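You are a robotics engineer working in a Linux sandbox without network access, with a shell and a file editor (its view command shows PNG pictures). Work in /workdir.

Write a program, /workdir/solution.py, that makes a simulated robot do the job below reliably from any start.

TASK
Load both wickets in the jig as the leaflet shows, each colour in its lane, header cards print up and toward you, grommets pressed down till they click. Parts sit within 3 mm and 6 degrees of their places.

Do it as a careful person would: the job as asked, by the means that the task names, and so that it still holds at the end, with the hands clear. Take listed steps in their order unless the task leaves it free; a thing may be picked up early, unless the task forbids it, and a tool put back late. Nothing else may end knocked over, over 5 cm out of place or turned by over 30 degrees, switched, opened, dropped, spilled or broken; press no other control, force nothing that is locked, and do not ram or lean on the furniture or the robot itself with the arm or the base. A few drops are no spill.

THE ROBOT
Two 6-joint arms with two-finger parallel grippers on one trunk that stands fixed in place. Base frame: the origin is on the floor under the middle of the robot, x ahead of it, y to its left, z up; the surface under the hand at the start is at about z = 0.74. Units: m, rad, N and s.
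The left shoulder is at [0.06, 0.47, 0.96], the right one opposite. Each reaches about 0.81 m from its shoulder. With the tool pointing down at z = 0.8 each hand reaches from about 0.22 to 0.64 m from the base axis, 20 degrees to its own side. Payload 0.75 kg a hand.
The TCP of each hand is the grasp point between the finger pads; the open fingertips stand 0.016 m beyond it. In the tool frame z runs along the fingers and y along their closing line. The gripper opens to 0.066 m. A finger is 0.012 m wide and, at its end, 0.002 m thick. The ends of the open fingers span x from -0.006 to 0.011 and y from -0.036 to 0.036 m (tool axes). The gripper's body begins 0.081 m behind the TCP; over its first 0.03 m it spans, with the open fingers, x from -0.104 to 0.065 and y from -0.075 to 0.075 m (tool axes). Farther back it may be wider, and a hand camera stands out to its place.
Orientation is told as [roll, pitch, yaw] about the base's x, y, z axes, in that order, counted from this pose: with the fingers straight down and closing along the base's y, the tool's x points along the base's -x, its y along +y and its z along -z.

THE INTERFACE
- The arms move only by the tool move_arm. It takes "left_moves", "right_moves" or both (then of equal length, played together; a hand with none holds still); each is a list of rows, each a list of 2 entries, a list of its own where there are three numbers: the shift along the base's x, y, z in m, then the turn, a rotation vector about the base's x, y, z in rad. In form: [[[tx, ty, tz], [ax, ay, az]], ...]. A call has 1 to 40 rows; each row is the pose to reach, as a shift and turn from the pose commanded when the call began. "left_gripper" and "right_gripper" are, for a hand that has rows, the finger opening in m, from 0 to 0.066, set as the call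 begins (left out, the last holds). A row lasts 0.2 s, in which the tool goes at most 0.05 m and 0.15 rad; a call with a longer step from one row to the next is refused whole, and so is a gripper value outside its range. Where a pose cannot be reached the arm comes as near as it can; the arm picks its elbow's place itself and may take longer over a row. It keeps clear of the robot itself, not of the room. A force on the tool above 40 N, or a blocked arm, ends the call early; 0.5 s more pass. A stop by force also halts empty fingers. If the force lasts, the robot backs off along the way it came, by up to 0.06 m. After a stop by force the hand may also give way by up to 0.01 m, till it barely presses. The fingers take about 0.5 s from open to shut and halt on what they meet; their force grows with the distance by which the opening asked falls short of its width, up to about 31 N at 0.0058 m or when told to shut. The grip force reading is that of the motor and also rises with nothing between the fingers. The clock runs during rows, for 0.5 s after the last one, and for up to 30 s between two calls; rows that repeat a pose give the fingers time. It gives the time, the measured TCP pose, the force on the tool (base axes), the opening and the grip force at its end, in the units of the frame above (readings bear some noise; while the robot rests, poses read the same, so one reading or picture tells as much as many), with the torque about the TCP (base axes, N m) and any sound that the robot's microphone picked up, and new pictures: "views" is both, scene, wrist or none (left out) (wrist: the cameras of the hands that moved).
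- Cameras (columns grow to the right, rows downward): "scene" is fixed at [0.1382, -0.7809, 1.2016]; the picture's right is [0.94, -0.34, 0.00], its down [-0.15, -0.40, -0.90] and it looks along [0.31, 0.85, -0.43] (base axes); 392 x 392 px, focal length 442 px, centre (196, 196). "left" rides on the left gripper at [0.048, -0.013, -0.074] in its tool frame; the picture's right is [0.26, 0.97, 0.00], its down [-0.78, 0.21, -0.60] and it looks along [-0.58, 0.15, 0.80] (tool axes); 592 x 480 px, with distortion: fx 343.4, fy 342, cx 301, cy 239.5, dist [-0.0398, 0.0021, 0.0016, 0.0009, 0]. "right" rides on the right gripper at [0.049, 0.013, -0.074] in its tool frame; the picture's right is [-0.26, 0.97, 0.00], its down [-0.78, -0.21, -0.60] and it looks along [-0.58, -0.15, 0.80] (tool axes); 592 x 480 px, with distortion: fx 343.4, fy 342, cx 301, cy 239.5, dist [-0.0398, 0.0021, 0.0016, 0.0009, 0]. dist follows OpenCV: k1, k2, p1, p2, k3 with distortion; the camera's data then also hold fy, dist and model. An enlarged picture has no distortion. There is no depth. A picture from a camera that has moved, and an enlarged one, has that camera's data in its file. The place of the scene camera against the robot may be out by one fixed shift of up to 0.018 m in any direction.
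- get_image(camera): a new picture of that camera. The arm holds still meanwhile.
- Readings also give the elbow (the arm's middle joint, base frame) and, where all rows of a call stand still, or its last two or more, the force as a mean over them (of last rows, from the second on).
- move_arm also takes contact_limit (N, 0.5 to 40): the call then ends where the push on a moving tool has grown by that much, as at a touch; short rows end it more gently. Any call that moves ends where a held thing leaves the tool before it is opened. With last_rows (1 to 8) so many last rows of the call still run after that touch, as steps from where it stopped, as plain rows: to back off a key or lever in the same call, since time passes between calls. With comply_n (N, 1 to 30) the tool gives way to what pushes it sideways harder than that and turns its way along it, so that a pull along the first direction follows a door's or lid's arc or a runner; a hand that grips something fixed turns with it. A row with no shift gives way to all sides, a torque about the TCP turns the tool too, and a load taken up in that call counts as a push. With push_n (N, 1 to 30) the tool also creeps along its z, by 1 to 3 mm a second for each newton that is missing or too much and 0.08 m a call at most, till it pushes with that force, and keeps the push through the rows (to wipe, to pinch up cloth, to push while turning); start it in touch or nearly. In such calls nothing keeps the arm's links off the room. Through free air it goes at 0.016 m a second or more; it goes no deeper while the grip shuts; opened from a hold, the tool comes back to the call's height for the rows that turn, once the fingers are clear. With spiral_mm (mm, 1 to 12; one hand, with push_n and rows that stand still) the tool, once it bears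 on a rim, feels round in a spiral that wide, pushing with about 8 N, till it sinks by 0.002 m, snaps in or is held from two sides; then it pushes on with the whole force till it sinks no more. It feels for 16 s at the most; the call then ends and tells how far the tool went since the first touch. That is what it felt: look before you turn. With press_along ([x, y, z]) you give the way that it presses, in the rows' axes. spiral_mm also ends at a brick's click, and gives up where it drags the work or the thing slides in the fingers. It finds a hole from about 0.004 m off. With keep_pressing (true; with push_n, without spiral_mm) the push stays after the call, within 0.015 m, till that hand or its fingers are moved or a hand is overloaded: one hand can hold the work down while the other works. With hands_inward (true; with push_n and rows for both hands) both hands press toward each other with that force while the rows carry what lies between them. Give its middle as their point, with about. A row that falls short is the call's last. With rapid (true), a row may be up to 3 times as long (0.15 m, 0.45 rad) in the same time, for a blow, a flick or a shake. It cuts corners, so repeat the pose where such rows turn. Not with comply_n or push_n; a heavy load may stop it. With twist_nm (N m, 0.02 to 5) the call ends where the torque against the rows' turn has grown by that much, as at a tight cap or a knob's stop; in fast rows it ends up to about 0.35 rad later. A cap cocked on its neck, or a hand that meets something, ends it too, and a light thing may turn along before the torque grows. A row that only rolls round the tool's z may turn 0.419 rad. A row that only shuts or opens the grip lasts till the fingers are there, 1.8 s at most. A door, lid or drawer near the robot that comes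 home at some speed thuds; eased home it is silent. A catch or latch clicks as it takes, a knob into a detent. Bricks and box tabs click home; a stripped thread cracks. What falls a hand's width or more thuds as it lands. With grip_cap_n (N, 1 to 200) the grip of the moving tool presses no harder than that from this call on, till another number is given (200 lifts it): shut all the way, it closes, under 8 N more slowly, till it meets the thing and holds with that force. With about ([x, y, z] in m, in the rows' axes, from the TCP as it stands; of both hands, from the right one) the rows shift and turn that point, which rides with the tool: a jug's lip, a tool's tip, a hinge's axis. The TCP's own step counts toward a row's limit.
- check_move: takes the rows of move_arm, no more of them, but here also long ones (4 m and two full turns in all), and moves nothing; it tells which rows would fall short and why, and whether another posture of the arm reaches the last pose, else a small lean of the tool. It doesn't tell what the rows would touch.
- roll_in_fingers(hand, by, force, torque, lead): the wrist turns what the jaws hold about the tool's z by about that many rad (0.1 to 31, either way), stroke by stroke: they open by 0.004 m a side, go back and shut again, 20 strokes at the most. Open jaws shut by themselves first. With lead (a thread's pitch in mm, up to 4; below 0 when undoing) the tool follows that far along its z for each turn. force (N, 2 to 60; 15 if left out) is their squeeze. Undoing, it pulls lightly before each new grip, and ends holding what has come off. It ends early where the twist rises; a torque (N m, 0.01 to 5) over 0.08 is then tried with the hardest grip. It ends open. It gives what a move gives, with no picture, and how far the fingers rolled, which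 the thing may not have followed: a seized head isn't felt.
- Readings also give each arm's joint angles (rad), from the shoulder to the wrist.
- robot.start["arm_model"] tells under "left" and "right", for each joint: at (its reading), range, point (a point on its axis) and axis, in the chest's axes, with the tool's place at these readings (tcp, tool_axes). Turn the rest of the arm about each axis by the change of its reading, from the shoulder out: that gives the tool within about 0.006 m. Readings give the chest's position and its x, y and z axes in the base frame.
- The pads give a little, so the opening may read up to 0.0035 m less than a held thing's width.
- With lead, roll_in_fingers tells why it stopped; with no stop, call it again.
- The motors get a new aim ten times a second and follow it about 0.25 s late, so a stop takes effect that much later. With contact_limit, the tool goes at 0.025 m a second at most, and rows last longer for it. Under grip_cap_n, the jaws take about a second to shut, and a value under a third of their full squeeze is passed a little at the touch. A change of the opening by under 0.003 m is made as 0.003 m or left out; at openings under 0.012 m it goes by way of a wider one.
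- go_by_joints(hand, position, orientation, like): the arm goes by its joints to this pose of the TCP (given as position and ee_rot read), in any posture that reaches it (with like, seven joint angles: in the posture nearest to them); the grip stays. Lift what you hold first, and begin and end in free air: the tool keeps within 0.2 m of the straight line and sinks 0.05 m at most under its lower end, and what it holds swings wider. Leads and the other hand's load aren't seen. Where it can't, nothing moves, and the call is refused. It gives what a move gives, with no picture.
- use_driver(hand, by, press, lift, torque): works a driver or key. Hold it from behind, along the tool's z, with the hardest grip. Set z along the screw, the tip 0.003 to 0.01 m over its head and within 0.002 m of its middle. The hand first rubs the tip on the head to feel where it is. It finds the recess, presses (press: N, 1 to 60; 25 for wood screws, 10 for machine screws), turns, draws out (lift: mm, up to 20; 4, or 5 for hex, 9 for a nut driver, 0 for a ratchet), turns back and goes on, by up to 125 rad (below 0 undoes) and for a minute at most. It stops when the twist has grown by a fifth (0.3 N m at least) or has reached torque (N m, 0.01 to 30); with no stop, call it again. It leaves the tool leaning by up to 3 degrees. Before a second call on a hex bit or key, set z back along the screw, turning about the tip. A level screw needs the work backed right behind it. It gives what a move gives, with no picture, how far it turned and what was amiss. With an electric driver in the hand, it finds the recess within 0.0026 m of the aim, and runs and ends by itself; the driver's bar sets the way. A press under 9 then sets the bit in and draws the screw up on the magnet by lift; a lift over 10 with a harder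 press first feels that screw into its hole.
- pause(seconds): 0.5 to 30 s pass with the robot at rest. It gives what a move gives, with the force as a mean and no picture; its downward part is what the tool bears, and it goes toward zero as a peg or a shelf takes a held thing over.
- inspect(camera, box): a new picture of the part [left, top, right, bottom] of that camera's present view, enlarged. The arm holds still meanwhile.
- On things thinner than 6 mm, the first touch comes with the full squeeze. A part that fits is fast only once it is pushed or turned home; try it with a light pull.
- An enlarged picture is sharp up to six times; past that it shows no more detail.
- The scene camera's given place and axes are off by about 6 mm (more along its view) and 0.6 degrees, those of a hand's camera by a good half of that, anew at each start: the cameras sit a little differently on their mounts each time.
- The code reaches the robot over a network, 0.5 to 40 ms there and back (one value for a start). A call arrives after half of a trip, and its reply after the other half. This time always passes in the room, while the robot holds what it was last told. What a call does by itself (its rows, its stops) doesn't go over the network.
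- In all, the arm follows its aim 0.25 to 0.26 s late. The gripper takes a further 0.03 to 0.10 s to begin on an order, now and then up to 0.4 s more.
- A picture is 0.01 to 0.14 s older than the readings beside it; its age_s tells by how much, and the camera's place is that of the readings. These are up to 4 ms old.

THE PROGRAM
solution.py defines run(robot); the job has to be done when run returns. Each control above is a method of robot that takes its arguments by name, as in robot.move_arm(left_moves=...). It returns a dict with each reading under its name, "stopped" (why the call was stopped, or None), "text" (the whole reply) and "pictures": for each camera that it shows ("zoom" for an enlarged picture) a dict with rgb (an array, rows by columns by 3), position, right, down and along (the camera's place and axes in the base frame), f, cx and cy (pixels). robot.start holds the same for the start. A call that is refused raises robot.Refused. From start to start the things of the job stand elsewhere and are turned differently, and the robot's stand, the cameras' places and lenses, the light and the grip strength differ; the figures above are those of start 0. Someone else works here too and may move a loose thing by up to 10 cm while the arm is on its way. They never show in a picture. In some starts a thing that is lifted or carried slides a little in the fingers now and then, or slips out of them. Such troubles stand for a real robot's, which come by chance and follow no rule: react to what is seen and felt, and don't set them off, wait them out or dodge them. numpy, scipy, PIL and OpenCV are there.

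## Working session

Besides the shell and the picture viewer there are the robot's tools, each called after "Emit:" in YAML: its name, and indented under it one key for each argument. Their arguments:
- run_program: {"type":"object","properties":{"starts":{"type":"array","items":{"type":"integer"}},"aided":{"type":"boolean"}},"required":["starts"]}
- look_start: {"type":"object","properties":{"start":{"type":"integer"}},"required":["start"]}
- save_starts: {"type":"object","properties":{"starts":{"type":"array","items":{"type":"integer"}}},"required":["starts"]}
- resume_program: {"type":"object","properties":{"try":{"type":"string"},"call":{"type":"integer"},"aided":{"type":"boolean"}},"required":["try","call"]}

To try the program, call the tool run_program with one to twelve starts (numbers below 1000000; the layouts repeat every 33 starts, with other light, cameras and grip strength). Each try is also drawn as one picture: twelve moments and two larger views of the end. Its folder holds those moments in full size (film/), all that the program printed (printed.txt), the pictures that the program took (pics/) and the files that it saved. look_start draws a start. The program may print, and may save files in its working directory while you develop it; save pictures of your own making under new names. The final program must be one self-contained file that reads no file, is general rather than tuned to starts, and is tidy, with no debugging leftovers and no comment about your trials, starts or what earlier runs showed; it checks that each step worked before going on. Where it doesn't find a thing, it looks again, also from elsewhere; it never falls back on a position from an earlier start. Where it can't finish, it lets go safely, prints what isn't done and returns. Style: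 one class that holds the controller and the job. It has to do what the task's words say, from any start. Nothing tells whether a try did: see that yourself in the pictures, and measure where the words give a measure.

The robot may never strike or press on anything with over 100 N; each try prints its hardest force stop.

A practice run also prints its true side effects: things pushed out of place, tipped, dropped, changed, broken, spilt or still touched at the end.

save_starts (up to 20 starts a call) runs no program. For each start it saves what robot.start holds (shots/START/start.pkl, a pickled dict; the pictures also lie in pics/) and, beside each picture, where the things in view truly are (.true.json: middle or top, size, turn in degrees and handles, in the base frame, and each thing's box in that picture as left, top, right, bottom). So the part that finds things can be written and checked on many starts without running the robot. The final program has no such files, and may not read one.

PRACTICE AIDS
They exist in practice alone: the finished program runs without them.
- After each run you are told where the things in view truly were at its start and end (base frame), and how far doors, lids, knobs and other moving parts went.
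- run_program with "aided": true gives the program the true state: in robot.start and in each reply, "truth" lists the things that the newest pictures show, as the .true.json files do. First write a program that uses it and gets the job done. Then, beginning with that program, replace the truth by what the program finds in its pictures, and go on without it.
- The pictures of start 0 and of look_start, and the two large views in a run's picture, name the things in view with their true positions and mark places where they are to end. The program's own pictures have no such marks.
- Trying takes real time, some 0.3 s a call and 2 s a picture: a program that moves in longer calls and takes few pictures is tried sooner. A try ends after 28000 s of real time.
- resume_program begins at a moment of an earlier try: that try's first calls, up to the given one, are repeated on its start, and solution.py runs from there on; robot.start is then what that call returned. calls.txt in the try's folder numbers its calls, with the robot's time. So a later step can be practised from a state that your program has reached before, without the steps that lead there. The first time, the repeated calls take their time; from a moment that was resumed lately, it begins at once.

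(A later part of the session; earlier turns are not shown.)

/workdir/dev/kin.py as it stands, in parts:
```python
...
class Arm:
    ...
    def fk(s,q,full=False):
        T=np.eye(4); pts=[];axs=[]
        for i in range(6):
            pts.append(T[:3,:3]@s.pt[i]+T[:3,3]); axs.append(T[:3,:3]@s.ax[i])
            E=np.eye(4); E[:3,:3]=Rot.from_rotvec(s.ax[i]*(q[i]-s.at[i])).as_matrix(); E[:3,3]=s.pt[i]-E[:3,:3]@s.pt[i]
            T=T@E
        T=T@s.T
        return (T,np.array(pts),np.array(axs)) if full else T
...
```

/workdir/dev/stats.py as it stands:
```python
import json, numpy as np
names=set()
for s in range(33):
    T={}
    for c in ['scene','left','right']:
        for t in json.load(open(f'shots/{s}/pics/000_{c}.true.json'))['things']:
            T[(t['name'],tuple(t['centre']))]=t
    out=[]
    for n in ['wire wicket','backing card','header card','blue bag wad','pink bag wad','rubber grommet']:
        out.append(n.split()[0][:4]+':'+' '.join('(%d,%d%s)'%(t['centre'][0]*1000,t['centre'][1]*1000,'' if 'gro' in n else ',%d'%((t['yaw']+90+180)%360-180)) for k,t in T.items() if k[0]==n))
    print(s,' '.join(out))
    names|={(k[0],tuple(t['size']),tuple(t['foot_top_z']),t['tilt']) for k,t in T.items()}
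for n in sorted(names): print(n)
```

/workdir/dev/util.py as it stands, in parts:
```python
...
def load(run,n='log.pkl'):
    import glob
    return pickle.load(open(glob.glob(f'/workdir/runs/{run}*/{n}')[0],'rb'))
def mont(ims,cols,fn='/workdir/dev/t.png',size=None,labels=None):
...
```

View /workdir/start0/pics/000_scene.png

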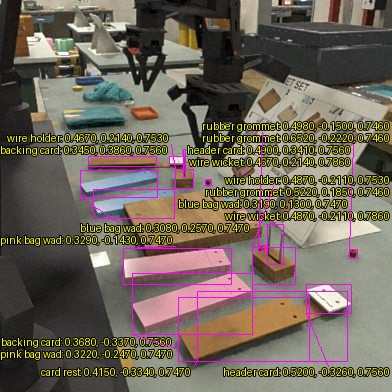

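```bash
cd /workdir; python dev/stats.py; cat dev/a14.py; cat solution.py | head -80
```

```text
0 wire:(467,214,-16) (487,-211,9) back:(345,386,-17) (368,-337,4) head:(490,341,-17) (520,-326,4) blue:(319,130,2) (308,257,9) pink:(329,-143,-8) (322,-247,7) rubb:(522,185) (652,-222) (498,-150)
1 wire:(534,247,18) (553,-55,20) back:(369,451,-4) (318,-259,-27) head:(521,440,-4) (453,-328,-27) blue:(372,236,3) (337,360,4) pink:(309,-48,-1) (298,-130,0) rubb:(599,387) (347,516) (496,-45)
2 wire:(487,237,0) back:(342,458,3) (323,-245,9) head:(494,467,3) (473,-221,9) blue:(585,117,-92) (282,279,22) pink:(343,-61,9) (328,-150,-1) rubb:(609,344) (658,-130) (565,-159)
3 wire:(503,382,-31) (553,-7,11) back:(330,531,14) (418,-251,18) head:(477,567,14) (563,-204,18) blue:(356,308,-1) (349,386,3) pink:(310,-8,2) (369,-105,5) rubb:(585,220) (571,334) (256,56) (577,79)
4 wire:(469,63,-11) (454,-239,7) back:(348,245,0) (323,-445,13) head:(500,245,0) (471,-411,13) blue:(307,74,5) (342,170,2) pink:(309,-290,22) (596,-491,107) rubb:(529,152) (517,-318)
5 wire:(522,161,-23) (485,-228,-6) back:(350,383,-17) (407,-375,-16) head:(495,338,-17) (554,-416,-16) blue:(326,154,-4) (310,252,1) pink:(336,-175,6) (334,-257,1) rubb:(564,40) (619,231) (541,-283) (542,-193)
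6 wire:(497,269,-3) (589,-57,18) back:(348,445,0) (329,-290,-5) head:(500,445,0) (480,-303,-5) blue:(291,265,-15) (309,369,-1) pink:(310,-72,3) (362,-151,1) rubb:(398,561) (489,500) (595,126) (574,-150)
7 wire:(608,182,10) (591,-99,11) back:(346,412,-2) (376,-288,-1) head:(498,406,-2) (528,-290,-1) blue:(420,208,-6) (421,305,-6) pink:(414,-118,-2) (449,-205,3) rubb:(603,344) (395,496) (592,-165) (495,-363)
8 wire:(553,186,6) (574,-158,-13) back:(388,317,18) (366,-371,-16) head:(533,363,18) (512,-413,-16) blue:(379,180,4) (415,472,-170) pink:(360,-142,-11) (476,-265,1) rubb:(609,-49) (672,282) (598,-289) (627,49)
9 wire:(500,193,3) (538,-209,19) back:(430,306,0) (354,-440,14) head:(582,305,0) (501,-402,14) blue:(398,115,0) (359,206,-10) pink:(389,-220,-177) (379,-314,-1) rubb:(618,88) (546,61) (539,-329)
10 wire:(540,253,31) (578,-119,-8) back:(406,412,1) (388,-341,4) head:(558,414,1) (539,-330,4) blue:(345,206,-14) (362,309,-3) pink:(358,-131,1) (401,-215,3) rubb:(552,470) (632,-301)
11 wire:(590,179,12) back:(449,428,9) (348,-295,0) head:(599,453,9) (500,-295,0) blue:(337,224,-174) (332,319,1) pink:(363,-129,-2) (374,-217,0) rubb:(551,293) (621,27) (482,-357)
12 wire:(568,196,-33) (614,-189,-2) back:(463,360,4) (398,-345,0) head:(615,372,4) (550,-345,0) blue:(378,155,-16) (422,255,1) pink:(402,-151,-16) (418,-264,-2) rubb:(460,434) (544,-420) (599,-120)
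13 wire:(515,308,-28) back:(342,484,-3) (348,-195,0) head:(494,475,-3) (500,-195,0) blue:(329,304,-2) (341,400,-1) pink:(380,-17,174) (368,-112,-3) rubb:(469,372) (344,557) (349,-270) (489,-83)
14 wire:(579,366,-9) (560,9,-6) back:(406,481,-9) (452,-184,4) head:(556,458,-9) (604,-174,4) blue:(403,305,-1) (380,386,5) pink:(415,-12,-7) (414,-98,1) rubb:(525,312) (289,-128) (619,50)
15 wire:(540,186,29) (507,-226,12) back:(344,397,-9) (480,-351,-7) head:(494,373,-9) (631,-369,-7) blue:(344,152,-16) (351,263,6) pink:(313,-164,-6) (365,-261,2) rubb:(547,114) (703,316) (621,-96) (576,-180)
16 wire:(484,156,29) (634,-117,-25) back:(524,347,-2) (386,-351,2) head:(676,342,-2) (538,-346,2) blue:(371,202,78) (549,459,-168) pink:(350,-169,-9) (399,-268,-2) rubb:(626,-22) (645,118) (600,-295) (431,-435)
17 wire:(536,250,7) back:(403,479,-6) (354,-244,3) head:(554,462,-6) (506,-235,3) blue:(343,281,-3) (295,368,-4) pink:(369,-62,0) (310,-142,-4) rubb:(571,361) (318,-361) (631,-98)
18 wire:(589,222,-18) (552,-109,-14) back:(364,446,-1) (472,-270,5) head:(516,445,-1) (623,-256,5) blue:(296,274,-2) (440,352,179) pink:(372,-63,-169) (337,-169,3) rubb:(378,506) (300,549) (498,-197)
19 wire:(484,152,-20) (548,-256,-3) back:(314,282,1) (409,-386,-3) head:(466,285,1) (560,-393,-3) blue:(337,120,-175) (338,204,-1) pink:(360,-184,2) (320,-289,-7) rubb:(323,347) (519,304) (426,-464) (593,-15)
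20 wire:(562,149,8) (502,-217,-9) back:(355,308,-6) (341,-409,-11) head:(506,293,-6) (490,-439,-11) blue:(340,110,-3) (409,212,4) pink:(317,-223,2) (359,-309,7) rubb:(564,46) (570,9)
21 wire:(555,306,-16) (574,-59,2) back:(354,540,-9) (481,-206,7) head:(504,517,-9) (632,-188,7) blue:(393,301,-11) (346,411,-6) pink:(403,14,-6) (425,-89,-14) rubb:(572,386) (609,411) (586,211) (431,-291)
22 wire:(572,256,12) (623,-86,24) back:(396,458,-2) (398,-245,0) head:(548,453,-2) (550,-245,0) blue:(408,236,-4) (385,350,165) pink:(400,-58,8) (431,-161,4) rubb:(538,323) (463,516) (642,-328)
23 wire:(523,208,14) (562,-152,15) back:(398,395,0) (374,-294,4) head:(550,395,0) (526,-283,4) blue:(355,192,-9) (369,309,2) pink:(385,-86,-3) (389,-195,13) rubb:(587,311) (587,-86) (597,-226)
24 wire:(538,314,-27) (448,-53,-2) back:(313,467,5) (379,-280,3) head:(465,480,5) (530,-272,3) blue:(339,274,4) (346,364,6) pink:(297,-45,-1) (347,-144,2) rubb:(553,120) (578,-209) (470,-123)
25 wire:(491,-282,31) back:(370,336,7) (298,-411,-3) head:(521,355,7) (450,-419,-3) blue:(305,88,-5) (381,187,-10) pink:(334,-218,5) (450,-506,179) rubb:(498,107) (549,-24) (521,-413)
26 wire:(518,191,-19) (528,-143,-9) back:(438,399,3) (312,-332,-13) head:(590,408,3) (460,-367,-13) blue:(375,213,169) (368,313,-1) pink:(307,-92,-3) (376,-172,0) rubb:(548,334) (321,471) (247,116) (590,-169)
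27 wire:(534,319,32) back:(303,454,-5) (367,-259,-4) head:(454,441,-5) (519,-268,-4) blue:(305,269,2) (343,357,4) pink:(330,-65,11) (347,-169,-2) rubb:(551,104) (626,-170) (351,-328)
28 wire:(562,247,5) (547,-92,11) back:(290,453,2) (348,-245,0) head:(442,458,2) (500,-245,0) blue:(296,255,5) (417,370,0) pink:(335,-61,-4) (351,-167,-4) rubb:(587,393) (615,-250) (237,-280)
29 wire:(595,194,20) back:(347,447,4) (311,-272,-3) head:(499,456,4) (463,-279,-3) blue:(339,246,-11) (328,348,3) pink:(376,-56,-5) (316,-156,8) rubb:(561,86) (467,-337) (519,-256)
30 wire:(523,255,18) (558,-70,-6) back:(364,487,-13) (383,-240,4) head:(512,454,-13) (535,-230,4) blue:(360,243,9) (405,355,1) pink:(416,-53,2) (389,-148,-2) rubb:(577,272) (542,-338) (395,-325)
31 wire:(601,227,8) (617,-3,14) back:(353,457,8) (378,-257,-11) head:(504,478,8) (527,-287,-11) blue:(368,256,4) (329,358,6) pink:(328,-57,6) (323,-163,2) rubb:(429,573) (454,343) (586,124) (466,-112)
32 wire:(583,371,15) (583,-62,-1) back:(407,521,-5) (383,-194,0) head:(535,-195,0) blue:(286,254,86) (405,405,3) pink:(377,-307,-25) (406,-95,14) rubb:(481,323) (617,300) (499,-307) (610,90)
('backing card', (0.056, 0.186, 0.004), (0.754, 0.758), 0)
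('blue bag wad', (0.056, 0.186, 0.014), (0.74, 0.754), 0)
('card rest', (0.036, 0.26, 0.014), (0.74, 0.754), 0)
('header card', (0.056, 0.042, 0.004), (0.754, 0.758), 0)
('leaflet', (0.42, 0.193, 0.265), (0.74, 1.005), 0)
('pink bag wad', (0.056, 0.186, 0.014), (0.74, 0.754), 0)
('rubber grommet', (0.014, 0.013, 0.012), (0.74, 0.752), 0)
('wire holder', (0.064, 0.044, 0.026), (0.74, 0.766), 0)
('wire wicket', (0.036, 0.004, 0.082), (0.745, 0.827), 0)
from kin import *
P,Dd,G=jig()
def fing(g,w):
    xf,xr,zt,kf,kr,t0,kt=g; out=[]
    s=np.linspace(.002,.045,22); t=np.linspace(.15,.85,6)
    for sg in(1,-1):
        y=sg*w/2
        out.append((np.c_[xf-kf*s,y+0*s,zt-s],np.tile([-kf,0,-1],(22,1))))
        out.append((np.c_[xr+kr*s,y+sg*(t0+kt*s),zt-s],np.tile([kr,sg*kt,-1],(22,1))))
        out.append((np.c_[xf+(xr-xf)*t,y+0*t,zt+0*t],np.tile([1,0,0],(6,1))))
    return np.vstack([o[0] for o in out]),np.vstack([o[1] for o in out])
g0=np.array([-.0025,.008,.016,.16,.29,.002,.27]); R=[]
for run,h in [('007_start2','left'),('007_start6','left'),('007_start14','left'),('007_start2','right'),('007_start6','right')]:
    L=load(run); A=Arm(L[0],h); D=pickle.load(open(f'fit_{run}_{h}.pkl','rb'))
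    J0=np.eye(4); J0[:3,3]=np.median([(d['C']@d['T'])[:3,3] for d in D],0); J0[2,3]=.766
    mt=ex(np.mean([lg(d['mount']) for d in D],0)); p=dict(L[D[0]['i']]['pictures'][h]); p['cx']-=.5;p['cy']-=.5
    for d in D: d['qq']=A.ik(d['C']@inv(mt),d['q'])
    p['rgb']=np.median([L[d['i']]['pictures'][h]['rgb'] for d in D],0).astype('u1')
    img=cv2.GaussianBlur(p['rgb'].astype('f'),(0,0),.8)
    R.append(dict(A=A,D=D,J0=J0,mt=mt,p=p,img=img,x=np.zeros(18)))
def jigres(r,x):
    J=r['J0']@ex(x[:6]*[1,1,1,0,0,1]); o=[]
    for d in r['D']:
        C=r['A'].fk(d['qq']+x[12:18])@r['mt']@ex(x[6:12]); m=G[d['m']]<12
        o.append(((proj(r['p'],ap(inv(C)@J,P[d['m']]))-d['tg'])*d['n']).sum(1)[m])
    return np.r_[np.concatenate(o)*.5,x[:6]/.03,x[6:9]/.004,x[9:12]/.005,x[12:18]/.03]
for r in R:
    s=least_squares(lambda x:jigres(r,x),r['x'],x_scale=1e-3,loss='soft_l1',max_nfev=10)
    s=least_squares(lambda x:jigres(r,x),s.x,x_scale=1e-3,loss='cauchy',f_scale=.3,max_nfev=15)
    r['x0']=s.x; r['x']=s.x; r['S']=np.linalg.cholesky(s.jac.T@s.jac).T
g=g0
for Rg in(20,12,6,3,3):
    for r in R:
        T=inv(r['mt']@ex(r['x'][6:12])); Pf,Df=fing(g,.066); uv=proj(r['p'],ap(T,Pf)); d=proj(r['p'],ap(T,Pf+Df*1e-4))-uv; d/=np.linalg.norm(d,axis=1)[:,None]; n=np.stack([d[:,1],-d[:,0]],1)
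        off,m=search(r['img'],uv,n,Rg,np.ones((480,592),'u1')); r['f']=(uv+n*off[:,None],n,m)
    def f(v):
        o=[(v[:7]-g0)/[.01,.01,.01,.3,.3,.01,.3]]
        for k,r in enumerate(R):
            x=v[7+18*k:25+18*k]; tg,n,m=r['f']
            o+=[r['S']@(x-r['x0'])*.3,((proj(r['p'],ap(inv(r['mt']@ex(x[6:12])),fing(v[:7],.066)[0]))-tg)*n).sum(1)[m]]
        return np.concatenate(o)
    s=least_squares(f,np.r_[g,np.concatenate([r['x'] for r in R])],x_scale=1e-3,loss='soft_l1',f_scale=.5,max_nfev=15)
    g=s.x[:7]
    for k,r in enumerate(R): r['x']=s.x[7+18*k:25+18*k]
    print(g.round(5),np.median(abs(s.fun)))
ims=[]
for r in R:
    M=r['mt']@ex(r['x'][6:12]); print(M[:3,3],(r['mt']@ex(r['x0'][6:12]))[:3,3],r['x'][9:12],np.median(abs(jigres(r,r['x']))),np.median(abs(jigres(r,r['x0']))),(r['J0']@ex(r['x'][:6]))[:3,3],Rot.from_matrix(M[:3,:3]).as_rotvec())
    im=r['p']['rgb'].copy()
    for u in proj(r['p'],ap(inv(M),fing(g,.066)[0])): cv2.circle(im,(int(u[0]+.5),int(u[1]+.5)),1,(0,255,0),-1)
    ims.append(im)
mont(ims[::4],2)
import numpy as np, pickle, time
from scipy.spatial.transform import Rotation as Rot
R0=np.diag([-1.,1,-1])
LOG=[]
def rd(r,h):
    return np.array(r[h+'_position']), Rot.from_euler('xyz',r[h+'_ee_rot']).as_matrix()
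def keep(tag,r,**k):
    d={a:b for a,b in r.items() if a not in('text',)}
    d['tag']=tag; d.update(k); LOG.append(d)
def dump(n='log.pkl'):
    pickle.dump(LOG,open(n,'wb'))
class X:
    def __init__(s,robot):
        s.robot=robot; s.r=robot.start; keep('start',s.r)
        s.cmd={h:[rd(s.r,h)[0],np.eye(3)] for h in('left','right')}
    def go(s,h,p,rpy=None,tag='go',hold=0,v=0.04,w=0.12,R=None,**k):
        p0,Ra=s.cmd[h]
        Rb=R if R is not None else (Ra if rpy is None else Rot.from_euler('xyz',np.radians(rpy)).as_matrix())
        d=np.array(p)-p0; rv=Rot.from_matrix(Rb@Ra.T).as_rotvec()
        n=max(1,int(np.ceil(max(np.linalg.norm(d)/v,np.linalg.norm(rv)/w))))
        rows=[[list(map(float,d*(i+1)/n)),list(map(float,rv*(i+1)/n))] for i in range(n)]
        rows+=[rows[-1]]*hold
        s.r=s.robot.move_arm(**{h+'_moves':rows},**k)
        s.cmd[h]=[np.array(p,float),Rb]
        keep(tag,s.r,hand=h,cp=np.array(p,float),cR=Rb)
        if s.r['stopped']: print(tag,'STOP',s.r['stopped'])
        return s.r
IDX=[0,1,3,4,5,6]
class Arm:
    def __init__(s,start,h):
        m=start['arm_model'][h]; s.h=h
        s.at=np.array(m['at'])[IDX]; s.pt=np.array(m['point'])[IDX]+start['chest position']; s.ax=np.array(m['axis'])[IDX]
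        s.ax/=np.linalg.norm(s.ax,axis=1)[:,None]; s.rng=np.array(m['range'])[IDX]
        u,_,v=np.linalg.svd(np.array(m['tool_axes']).T)
        s.T=np.eye(4); s.T[:3,:3]=u@v; s.T[:3,3]=np.array(m['tcp'])+start['chest position']
    def fk(s,q,full=False):
        T=np.eye(4); pts=[];axs=[]
        for i in range(6):
            pts.append(T[:3,:3]@s.pt[i]+T[:3,3]); axs.append(T[:3,:3]@s.ax[i])
            E=np.eye(4); E[:3,:3]=Rot.from_rotvec(s.ax[i]*(q[i]-s.at[i])).as_matrix(); E[:3,3]=s.pt[i]-E[:3,:3]@s.pt[i]
            T=T@E
        T=T@s.T
        return (T,np.array(pts),np.array(axs)) if full else T
    def jac(s,q):
        T,p,a=s.fk(q,True)
        return T,np.vstack([np.cross(a,T[:3,3]-p).T,a.T])
    def ik(s,T,q):
        q=np.array(q,float)
        for _ in range(20):
            F,J=s.jac(q); e=np.r_[T[:3,3]-F[:3,3],Rot.from_matrix(T[:3,:3]@F[:3,:3].T).as_rotvec()]
            q+=np.linalg.solve(J.T@J+1e-8*np.eye(6),J.T@e)
            if abs(e).max()<1e-7: break
        return q
    def grav(s,q):
        T,p,a=s.fk(q,True)
        ms=[(1,1.0,(p[1]+p[2])/2),(2,0.6,p[2]),(2,0.5,p[3]),(4,0.4,p[4]),(5,0.8,(p[4]+T[:3,3])/2)]
        return np.array([sum(m*np.cross(c-p[i],[0,0,-9.8])@a[i] for j,m,c in ms if j>=i) for i in range(6)])
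def tool(d,h):
    T=np.eye(4); T[:3,:3]=Rot.from_euler('xyz',d[h+'_ee_rot']).as_matrix()@np.diag([-1.,1,-1]); T[:3,3]=d[h+'_position']; return T
def qs(d,h): return np.array(d[h+'_joint angles'])[IDX]
def run(robot):
    x=X(robot); t=time.time()
    x.go('right',[0.33,-0.40,1.0])
    h='left'; A=Arm(robot.start,h); rng=np.random.default_rng(0)
    x.go(h,[0.38,0.12,0.88],[0,-15,0],hold=2)
    T=np.eye(4); T[:3,:3]=x.cmd[h][1]@R0; T[:3,3]=x.cmd[h][0]
    q0=A.ik(T,qs(x.r,h))
    for j,st in enumerate([.0015,.004,.003,.002,.002,.002]):
        for k in list(range(1,7))+list(range(5,-7,-1))+list(range(-5,1)):
            q=q0.copy(); q[j]+=k*st; F=A.fk(q)
            x.go(h,F[:3,3],R=F[:3,:3]@R0,tag='r%d'%j,views='wrist'); LOG[-1]['qc']=q; del LOG[-1]['pictures'][h]['rgb']
    dump()
```

```bash
cd /workdir/dev; python -c "
from util import *
L=load('007_start2')
S=[d for d in L if d['tag']=='survey']
ims=[];lab=[]
for d in S:
    for h,p in d['pictures'].items():
        ims.append(p['rgb']); lab.append(h+str(np.round(d['cp'],2)))
print(len(ims))
mont(ims,4,size=(444,360),labels=lab)
"
```

```text
12
```

View /workdir/dev/t.png

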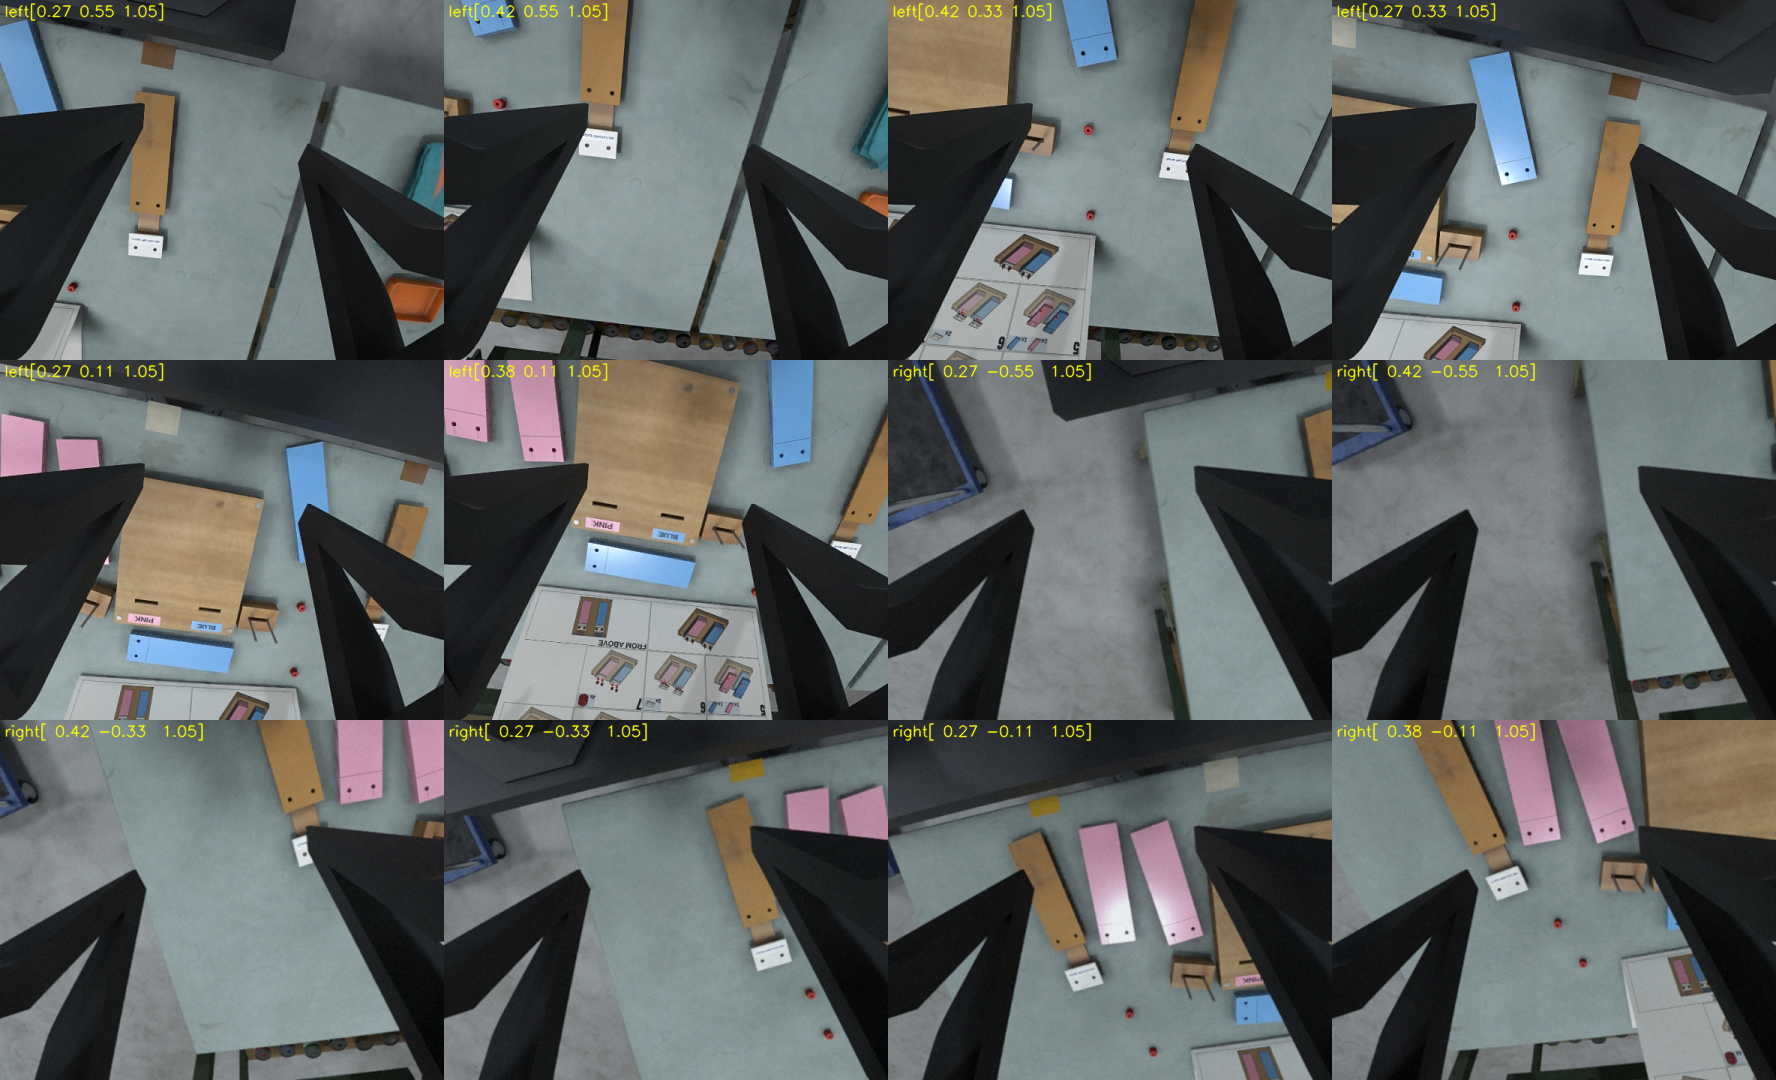

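View /workdir/dev/leaf.png

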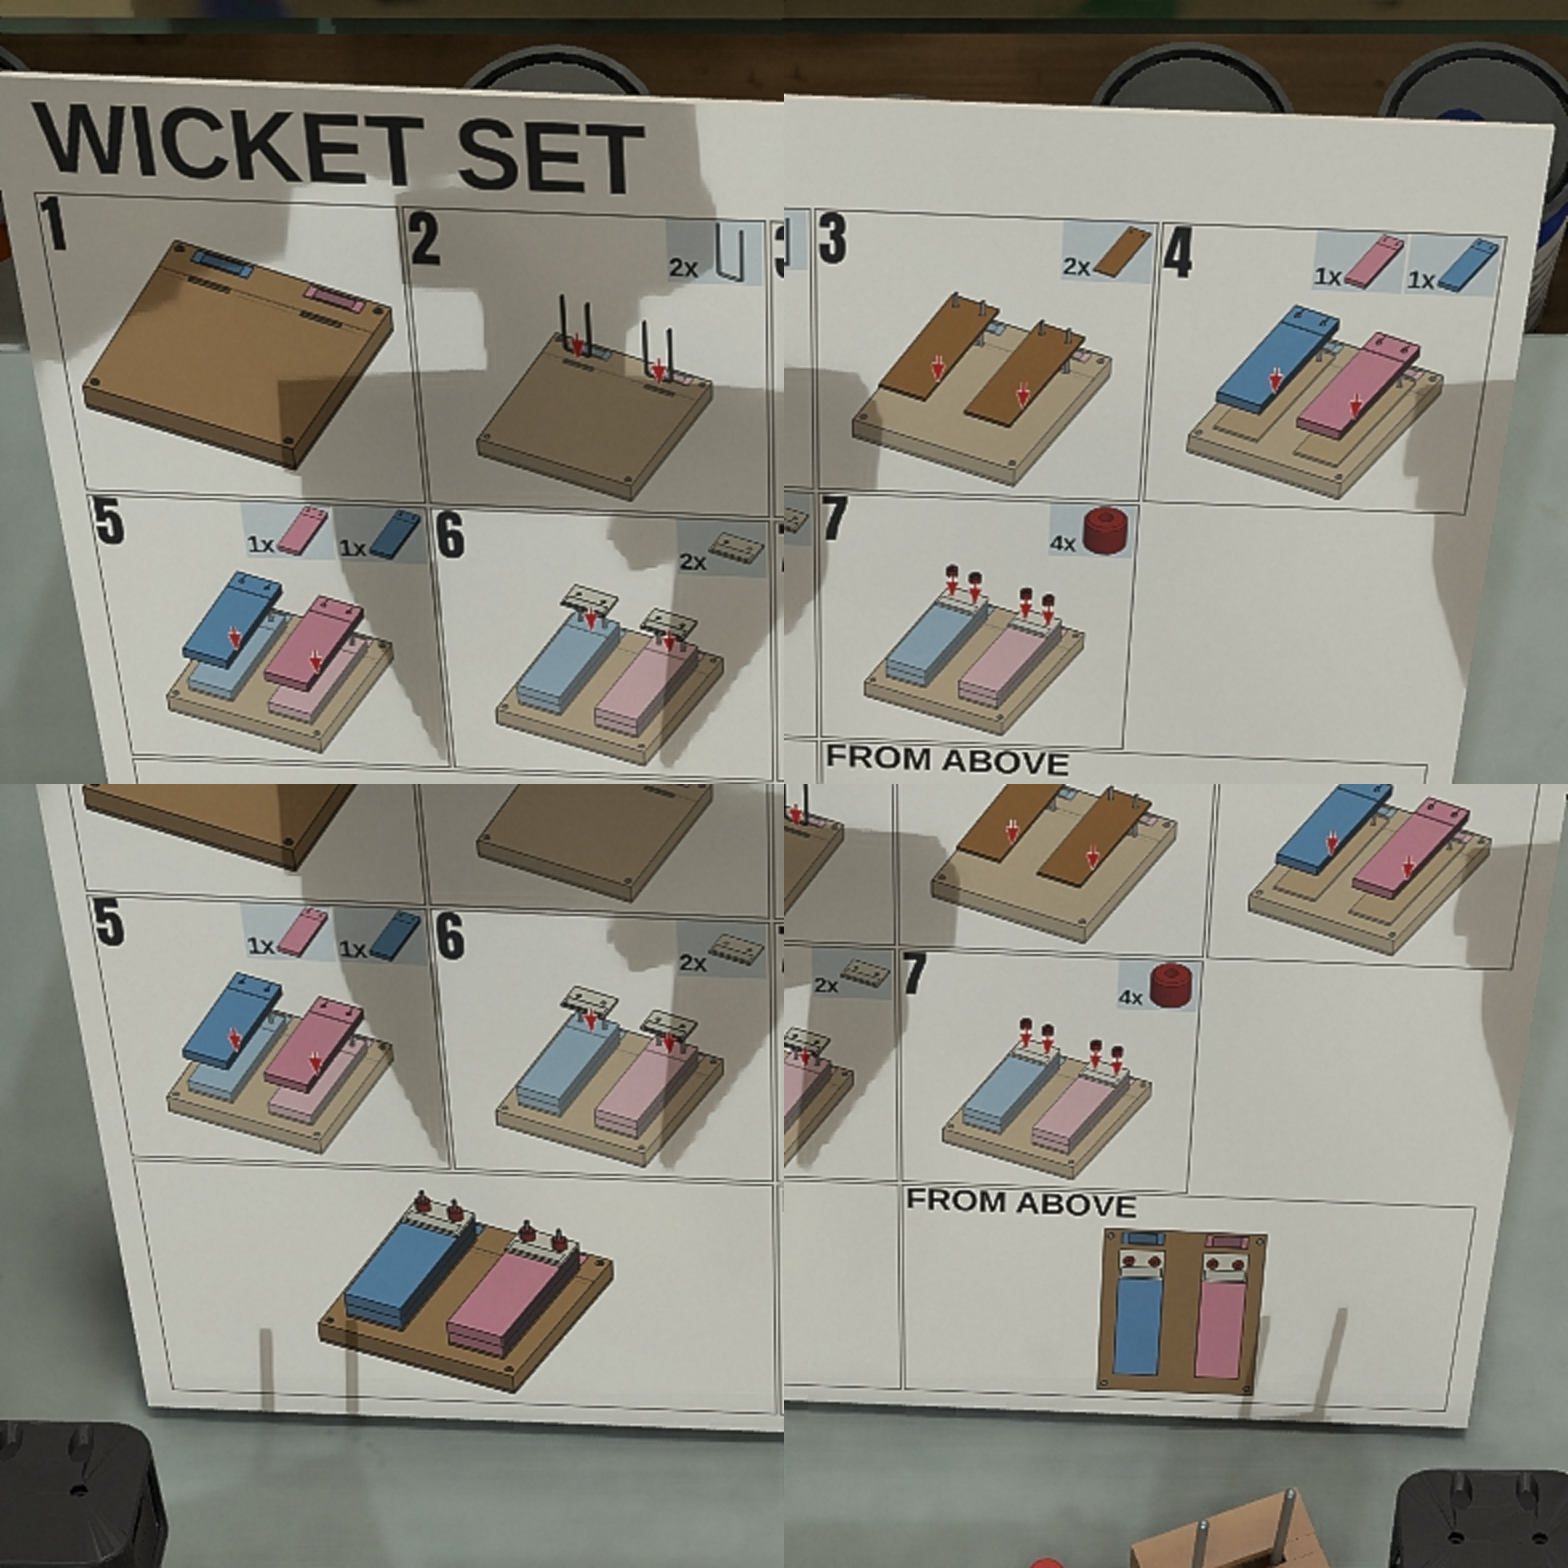

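```bash
cd /workdir/dev; python -c "
from util import *
L=load('006_start1')
ims=[];lab=[]
for i,d in enumerate(L):
    for h,p in d.get('pictures',{}).items():
        ims.append(p['rgb']); lab.append(str(i)+d['tag']+h)
print(len(ims),lab)
mont(ims[3:23],5,size=(370,300),labels=lab[3:23])
"
```

```text
29 ['0startscene', '0startright', '0startleft', '3jigzoom', '4jigzoom', '5partszoom', '6partszoom', '8headerleft', '9headerzzoom', '10backleft', '11backzzoom', '12wadleft', '13wadzzoom', '15grommetleft', '16grommetzzoom', '18wicketleft', '19wicketzzoom', '20wicketleft', '21wicketzzoom', '23slotleft', '24slotzzoom', '26gripleft', '27gripleft', '28gripleft', '29gripleft', '30gripleft', '31gripleft', '32gripleft', '33gripleft']
```

View /workdir/dev/t.png

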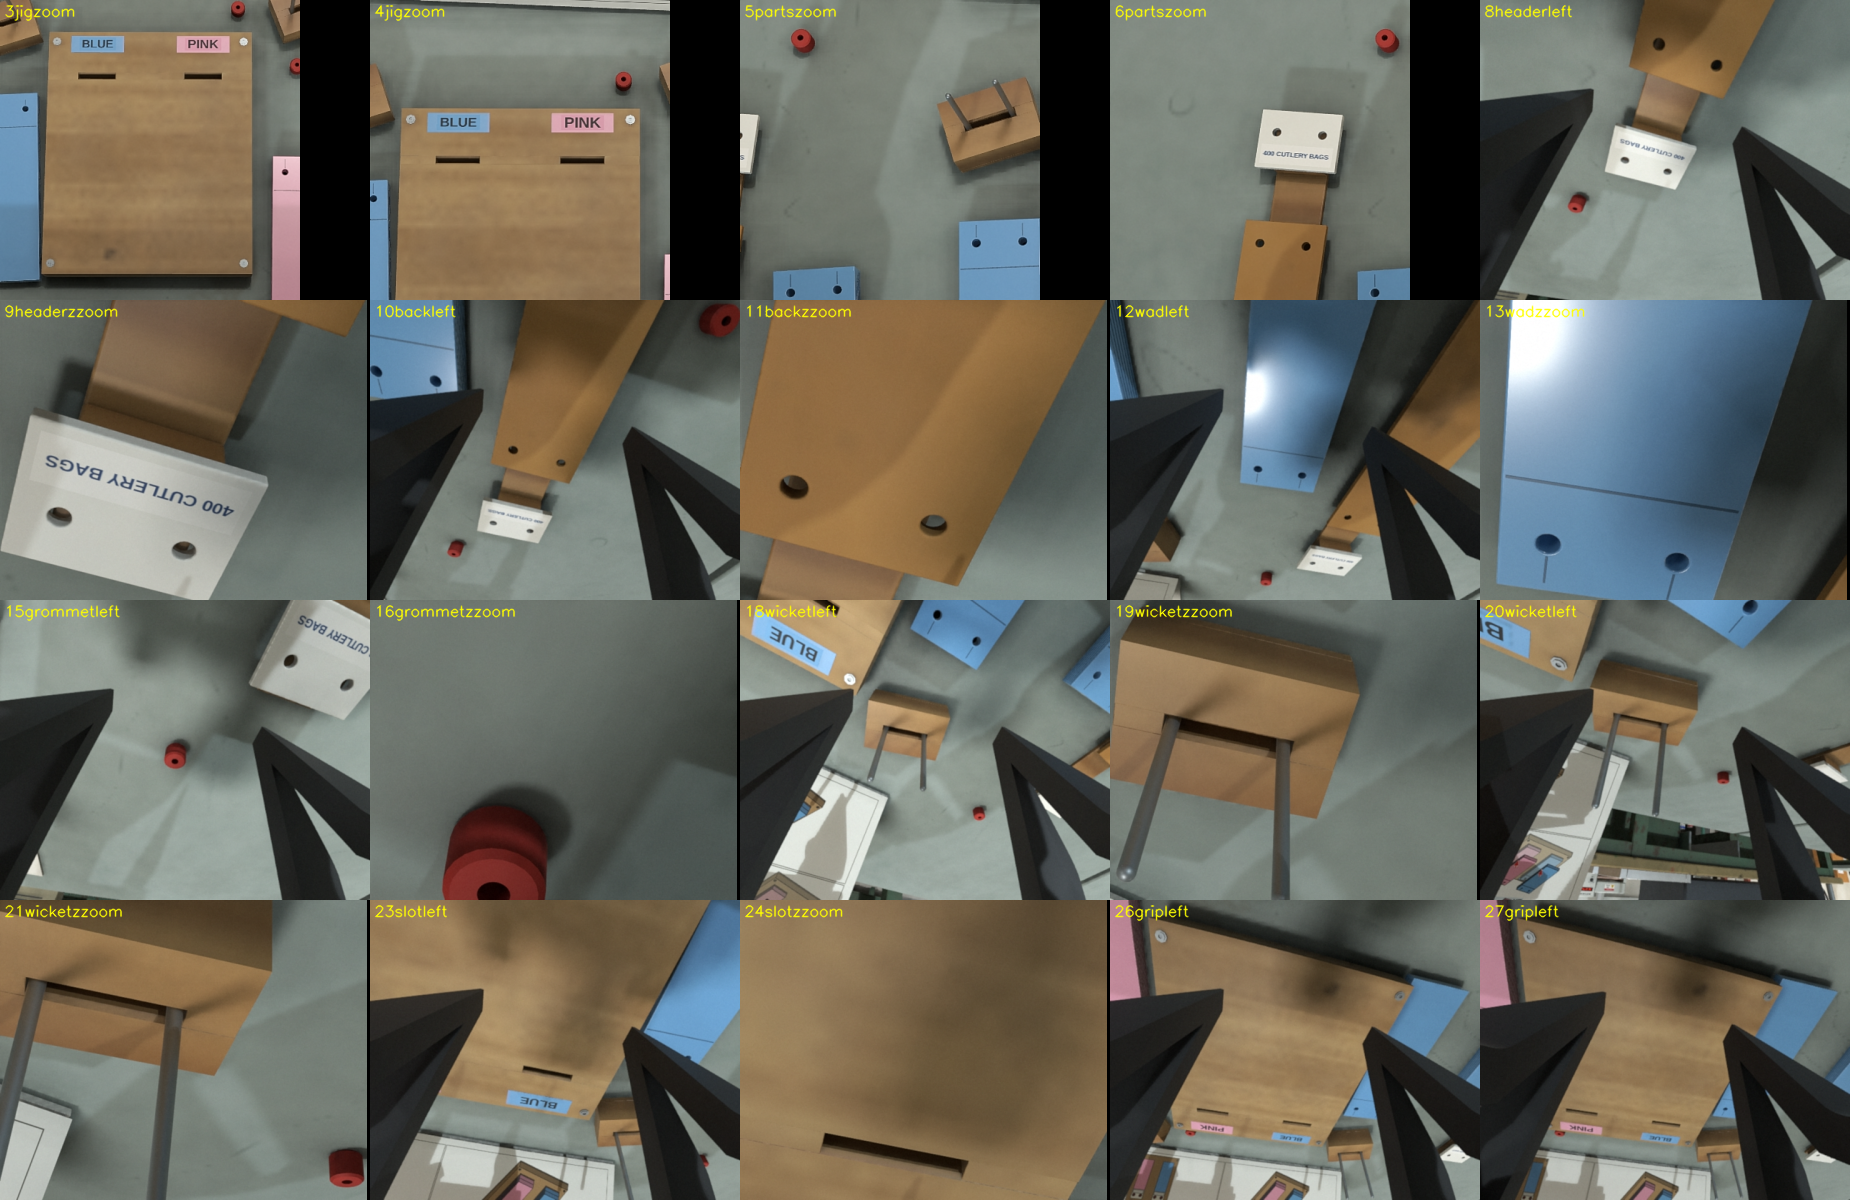

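```bash
cd /workdir/dev; df -h /workdir | tail -1; ls ../runs/009_start0 ../runs/009_start0/pics | head -40; head -5 ../runs/009_start0/calls.txt; python -c "
from kin import *
L=load('009_start0')
for h in ('left','right'):
    m=L[0]['arm_model'][h]
    for k,v in m.items(): print(h,k,np.array(v).round(4).tolist() if not isinstance(v,str) else v)
import pickle
for s in (0,1,2,3,7,20):
    d=pickle.load(open(f'../shots/{s}/start.pkl','rb')); A=Arm(d,'left'); T,p,a=A.fk(np.zeros(6),True); print(s,d['chest position'],d['chest axes'][0],p.round(4).tolist(),a.round(3).tolist(),T.round(4).tolist())
ims=[];lab=[]
for i,d in enumerate(L):
    if d['tag']=='shape':
        for h,p in d.get('pictures',{}).items():
            ims.append(p['rgb']); lab.append(str(i)+' '+str(d['left_ee_rot']))
print(len(ims))
mont(ims,4,size=(450,450),labels=lab)
"
```

```text
/dev/vda        252G  2.0G   80G   3% /
../runs/009_start0:
calls.txt
film
film.png
log.pkl
pics
printed.txt
solution.py

../runs/009_start0/pics:
000_left.json
000_left.png
000_right.json
000_right.png
000_scene.json
000_scene.png
292_zoom.json
292_zoom.png
295_zoom.json
295_zoom.png
297_zoom.json
297_zoom.png
299_zoom.json
299_zoom.png
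1 1.7 s move_arm
2 3.6 s move_arm
3 4.4 s move_arm
4 5.5 s move_arm
5 6.4 s move_arm
left at [0.9393, 0.4447, 0.0, 1.0392, 0.0021, 1.675, 0.9334]
left range [[-3.0543, 3.0543], [-1.8151, 1.2217], [0.0, 0.0], [0.0349, 3.1067], [-3.0543, 3.0543], [-1.8326, 2.1991], [-3.0543, 3.0543]]
left point [[0.06, 0.47, -0.0481], [0.06, 0.47, 0.0], [0.06, 0.47, 0.0], [0.1679, 0.3224, 0.2452], [0.2855, 0.1616, 0.2626], [0.3443, 0.0812, 0.2713], [0.3431, 0.0825, 0.1665]]
left axis [[0.0, 0.0, -1.0], [0.8072, 0.5903, 0.0], [0.0, 0.0, 0.0], [0.8072, 0.5903, 0.0], [-0.5881, 0.8041, -0.0869], [0.8073, 0.5902, -0.0021], [0.0118, -0.0126, 0.9999]]Traceback (most recent call last):
  File "<string>", line 6, in <module>
    for k,v in m.items(): print(h,k,np.array(v).round(4).tolist() if not isinstance(v,str) else v)
                                    ~~~~~~~~~~~~~~~~~^^^
numpy._core._exceptions._UFuncOutputCastingError: Cannot cast ufunc 'multiply' output from dtype('float64') to dtype('bool') with casting rule 'same_kind'
```

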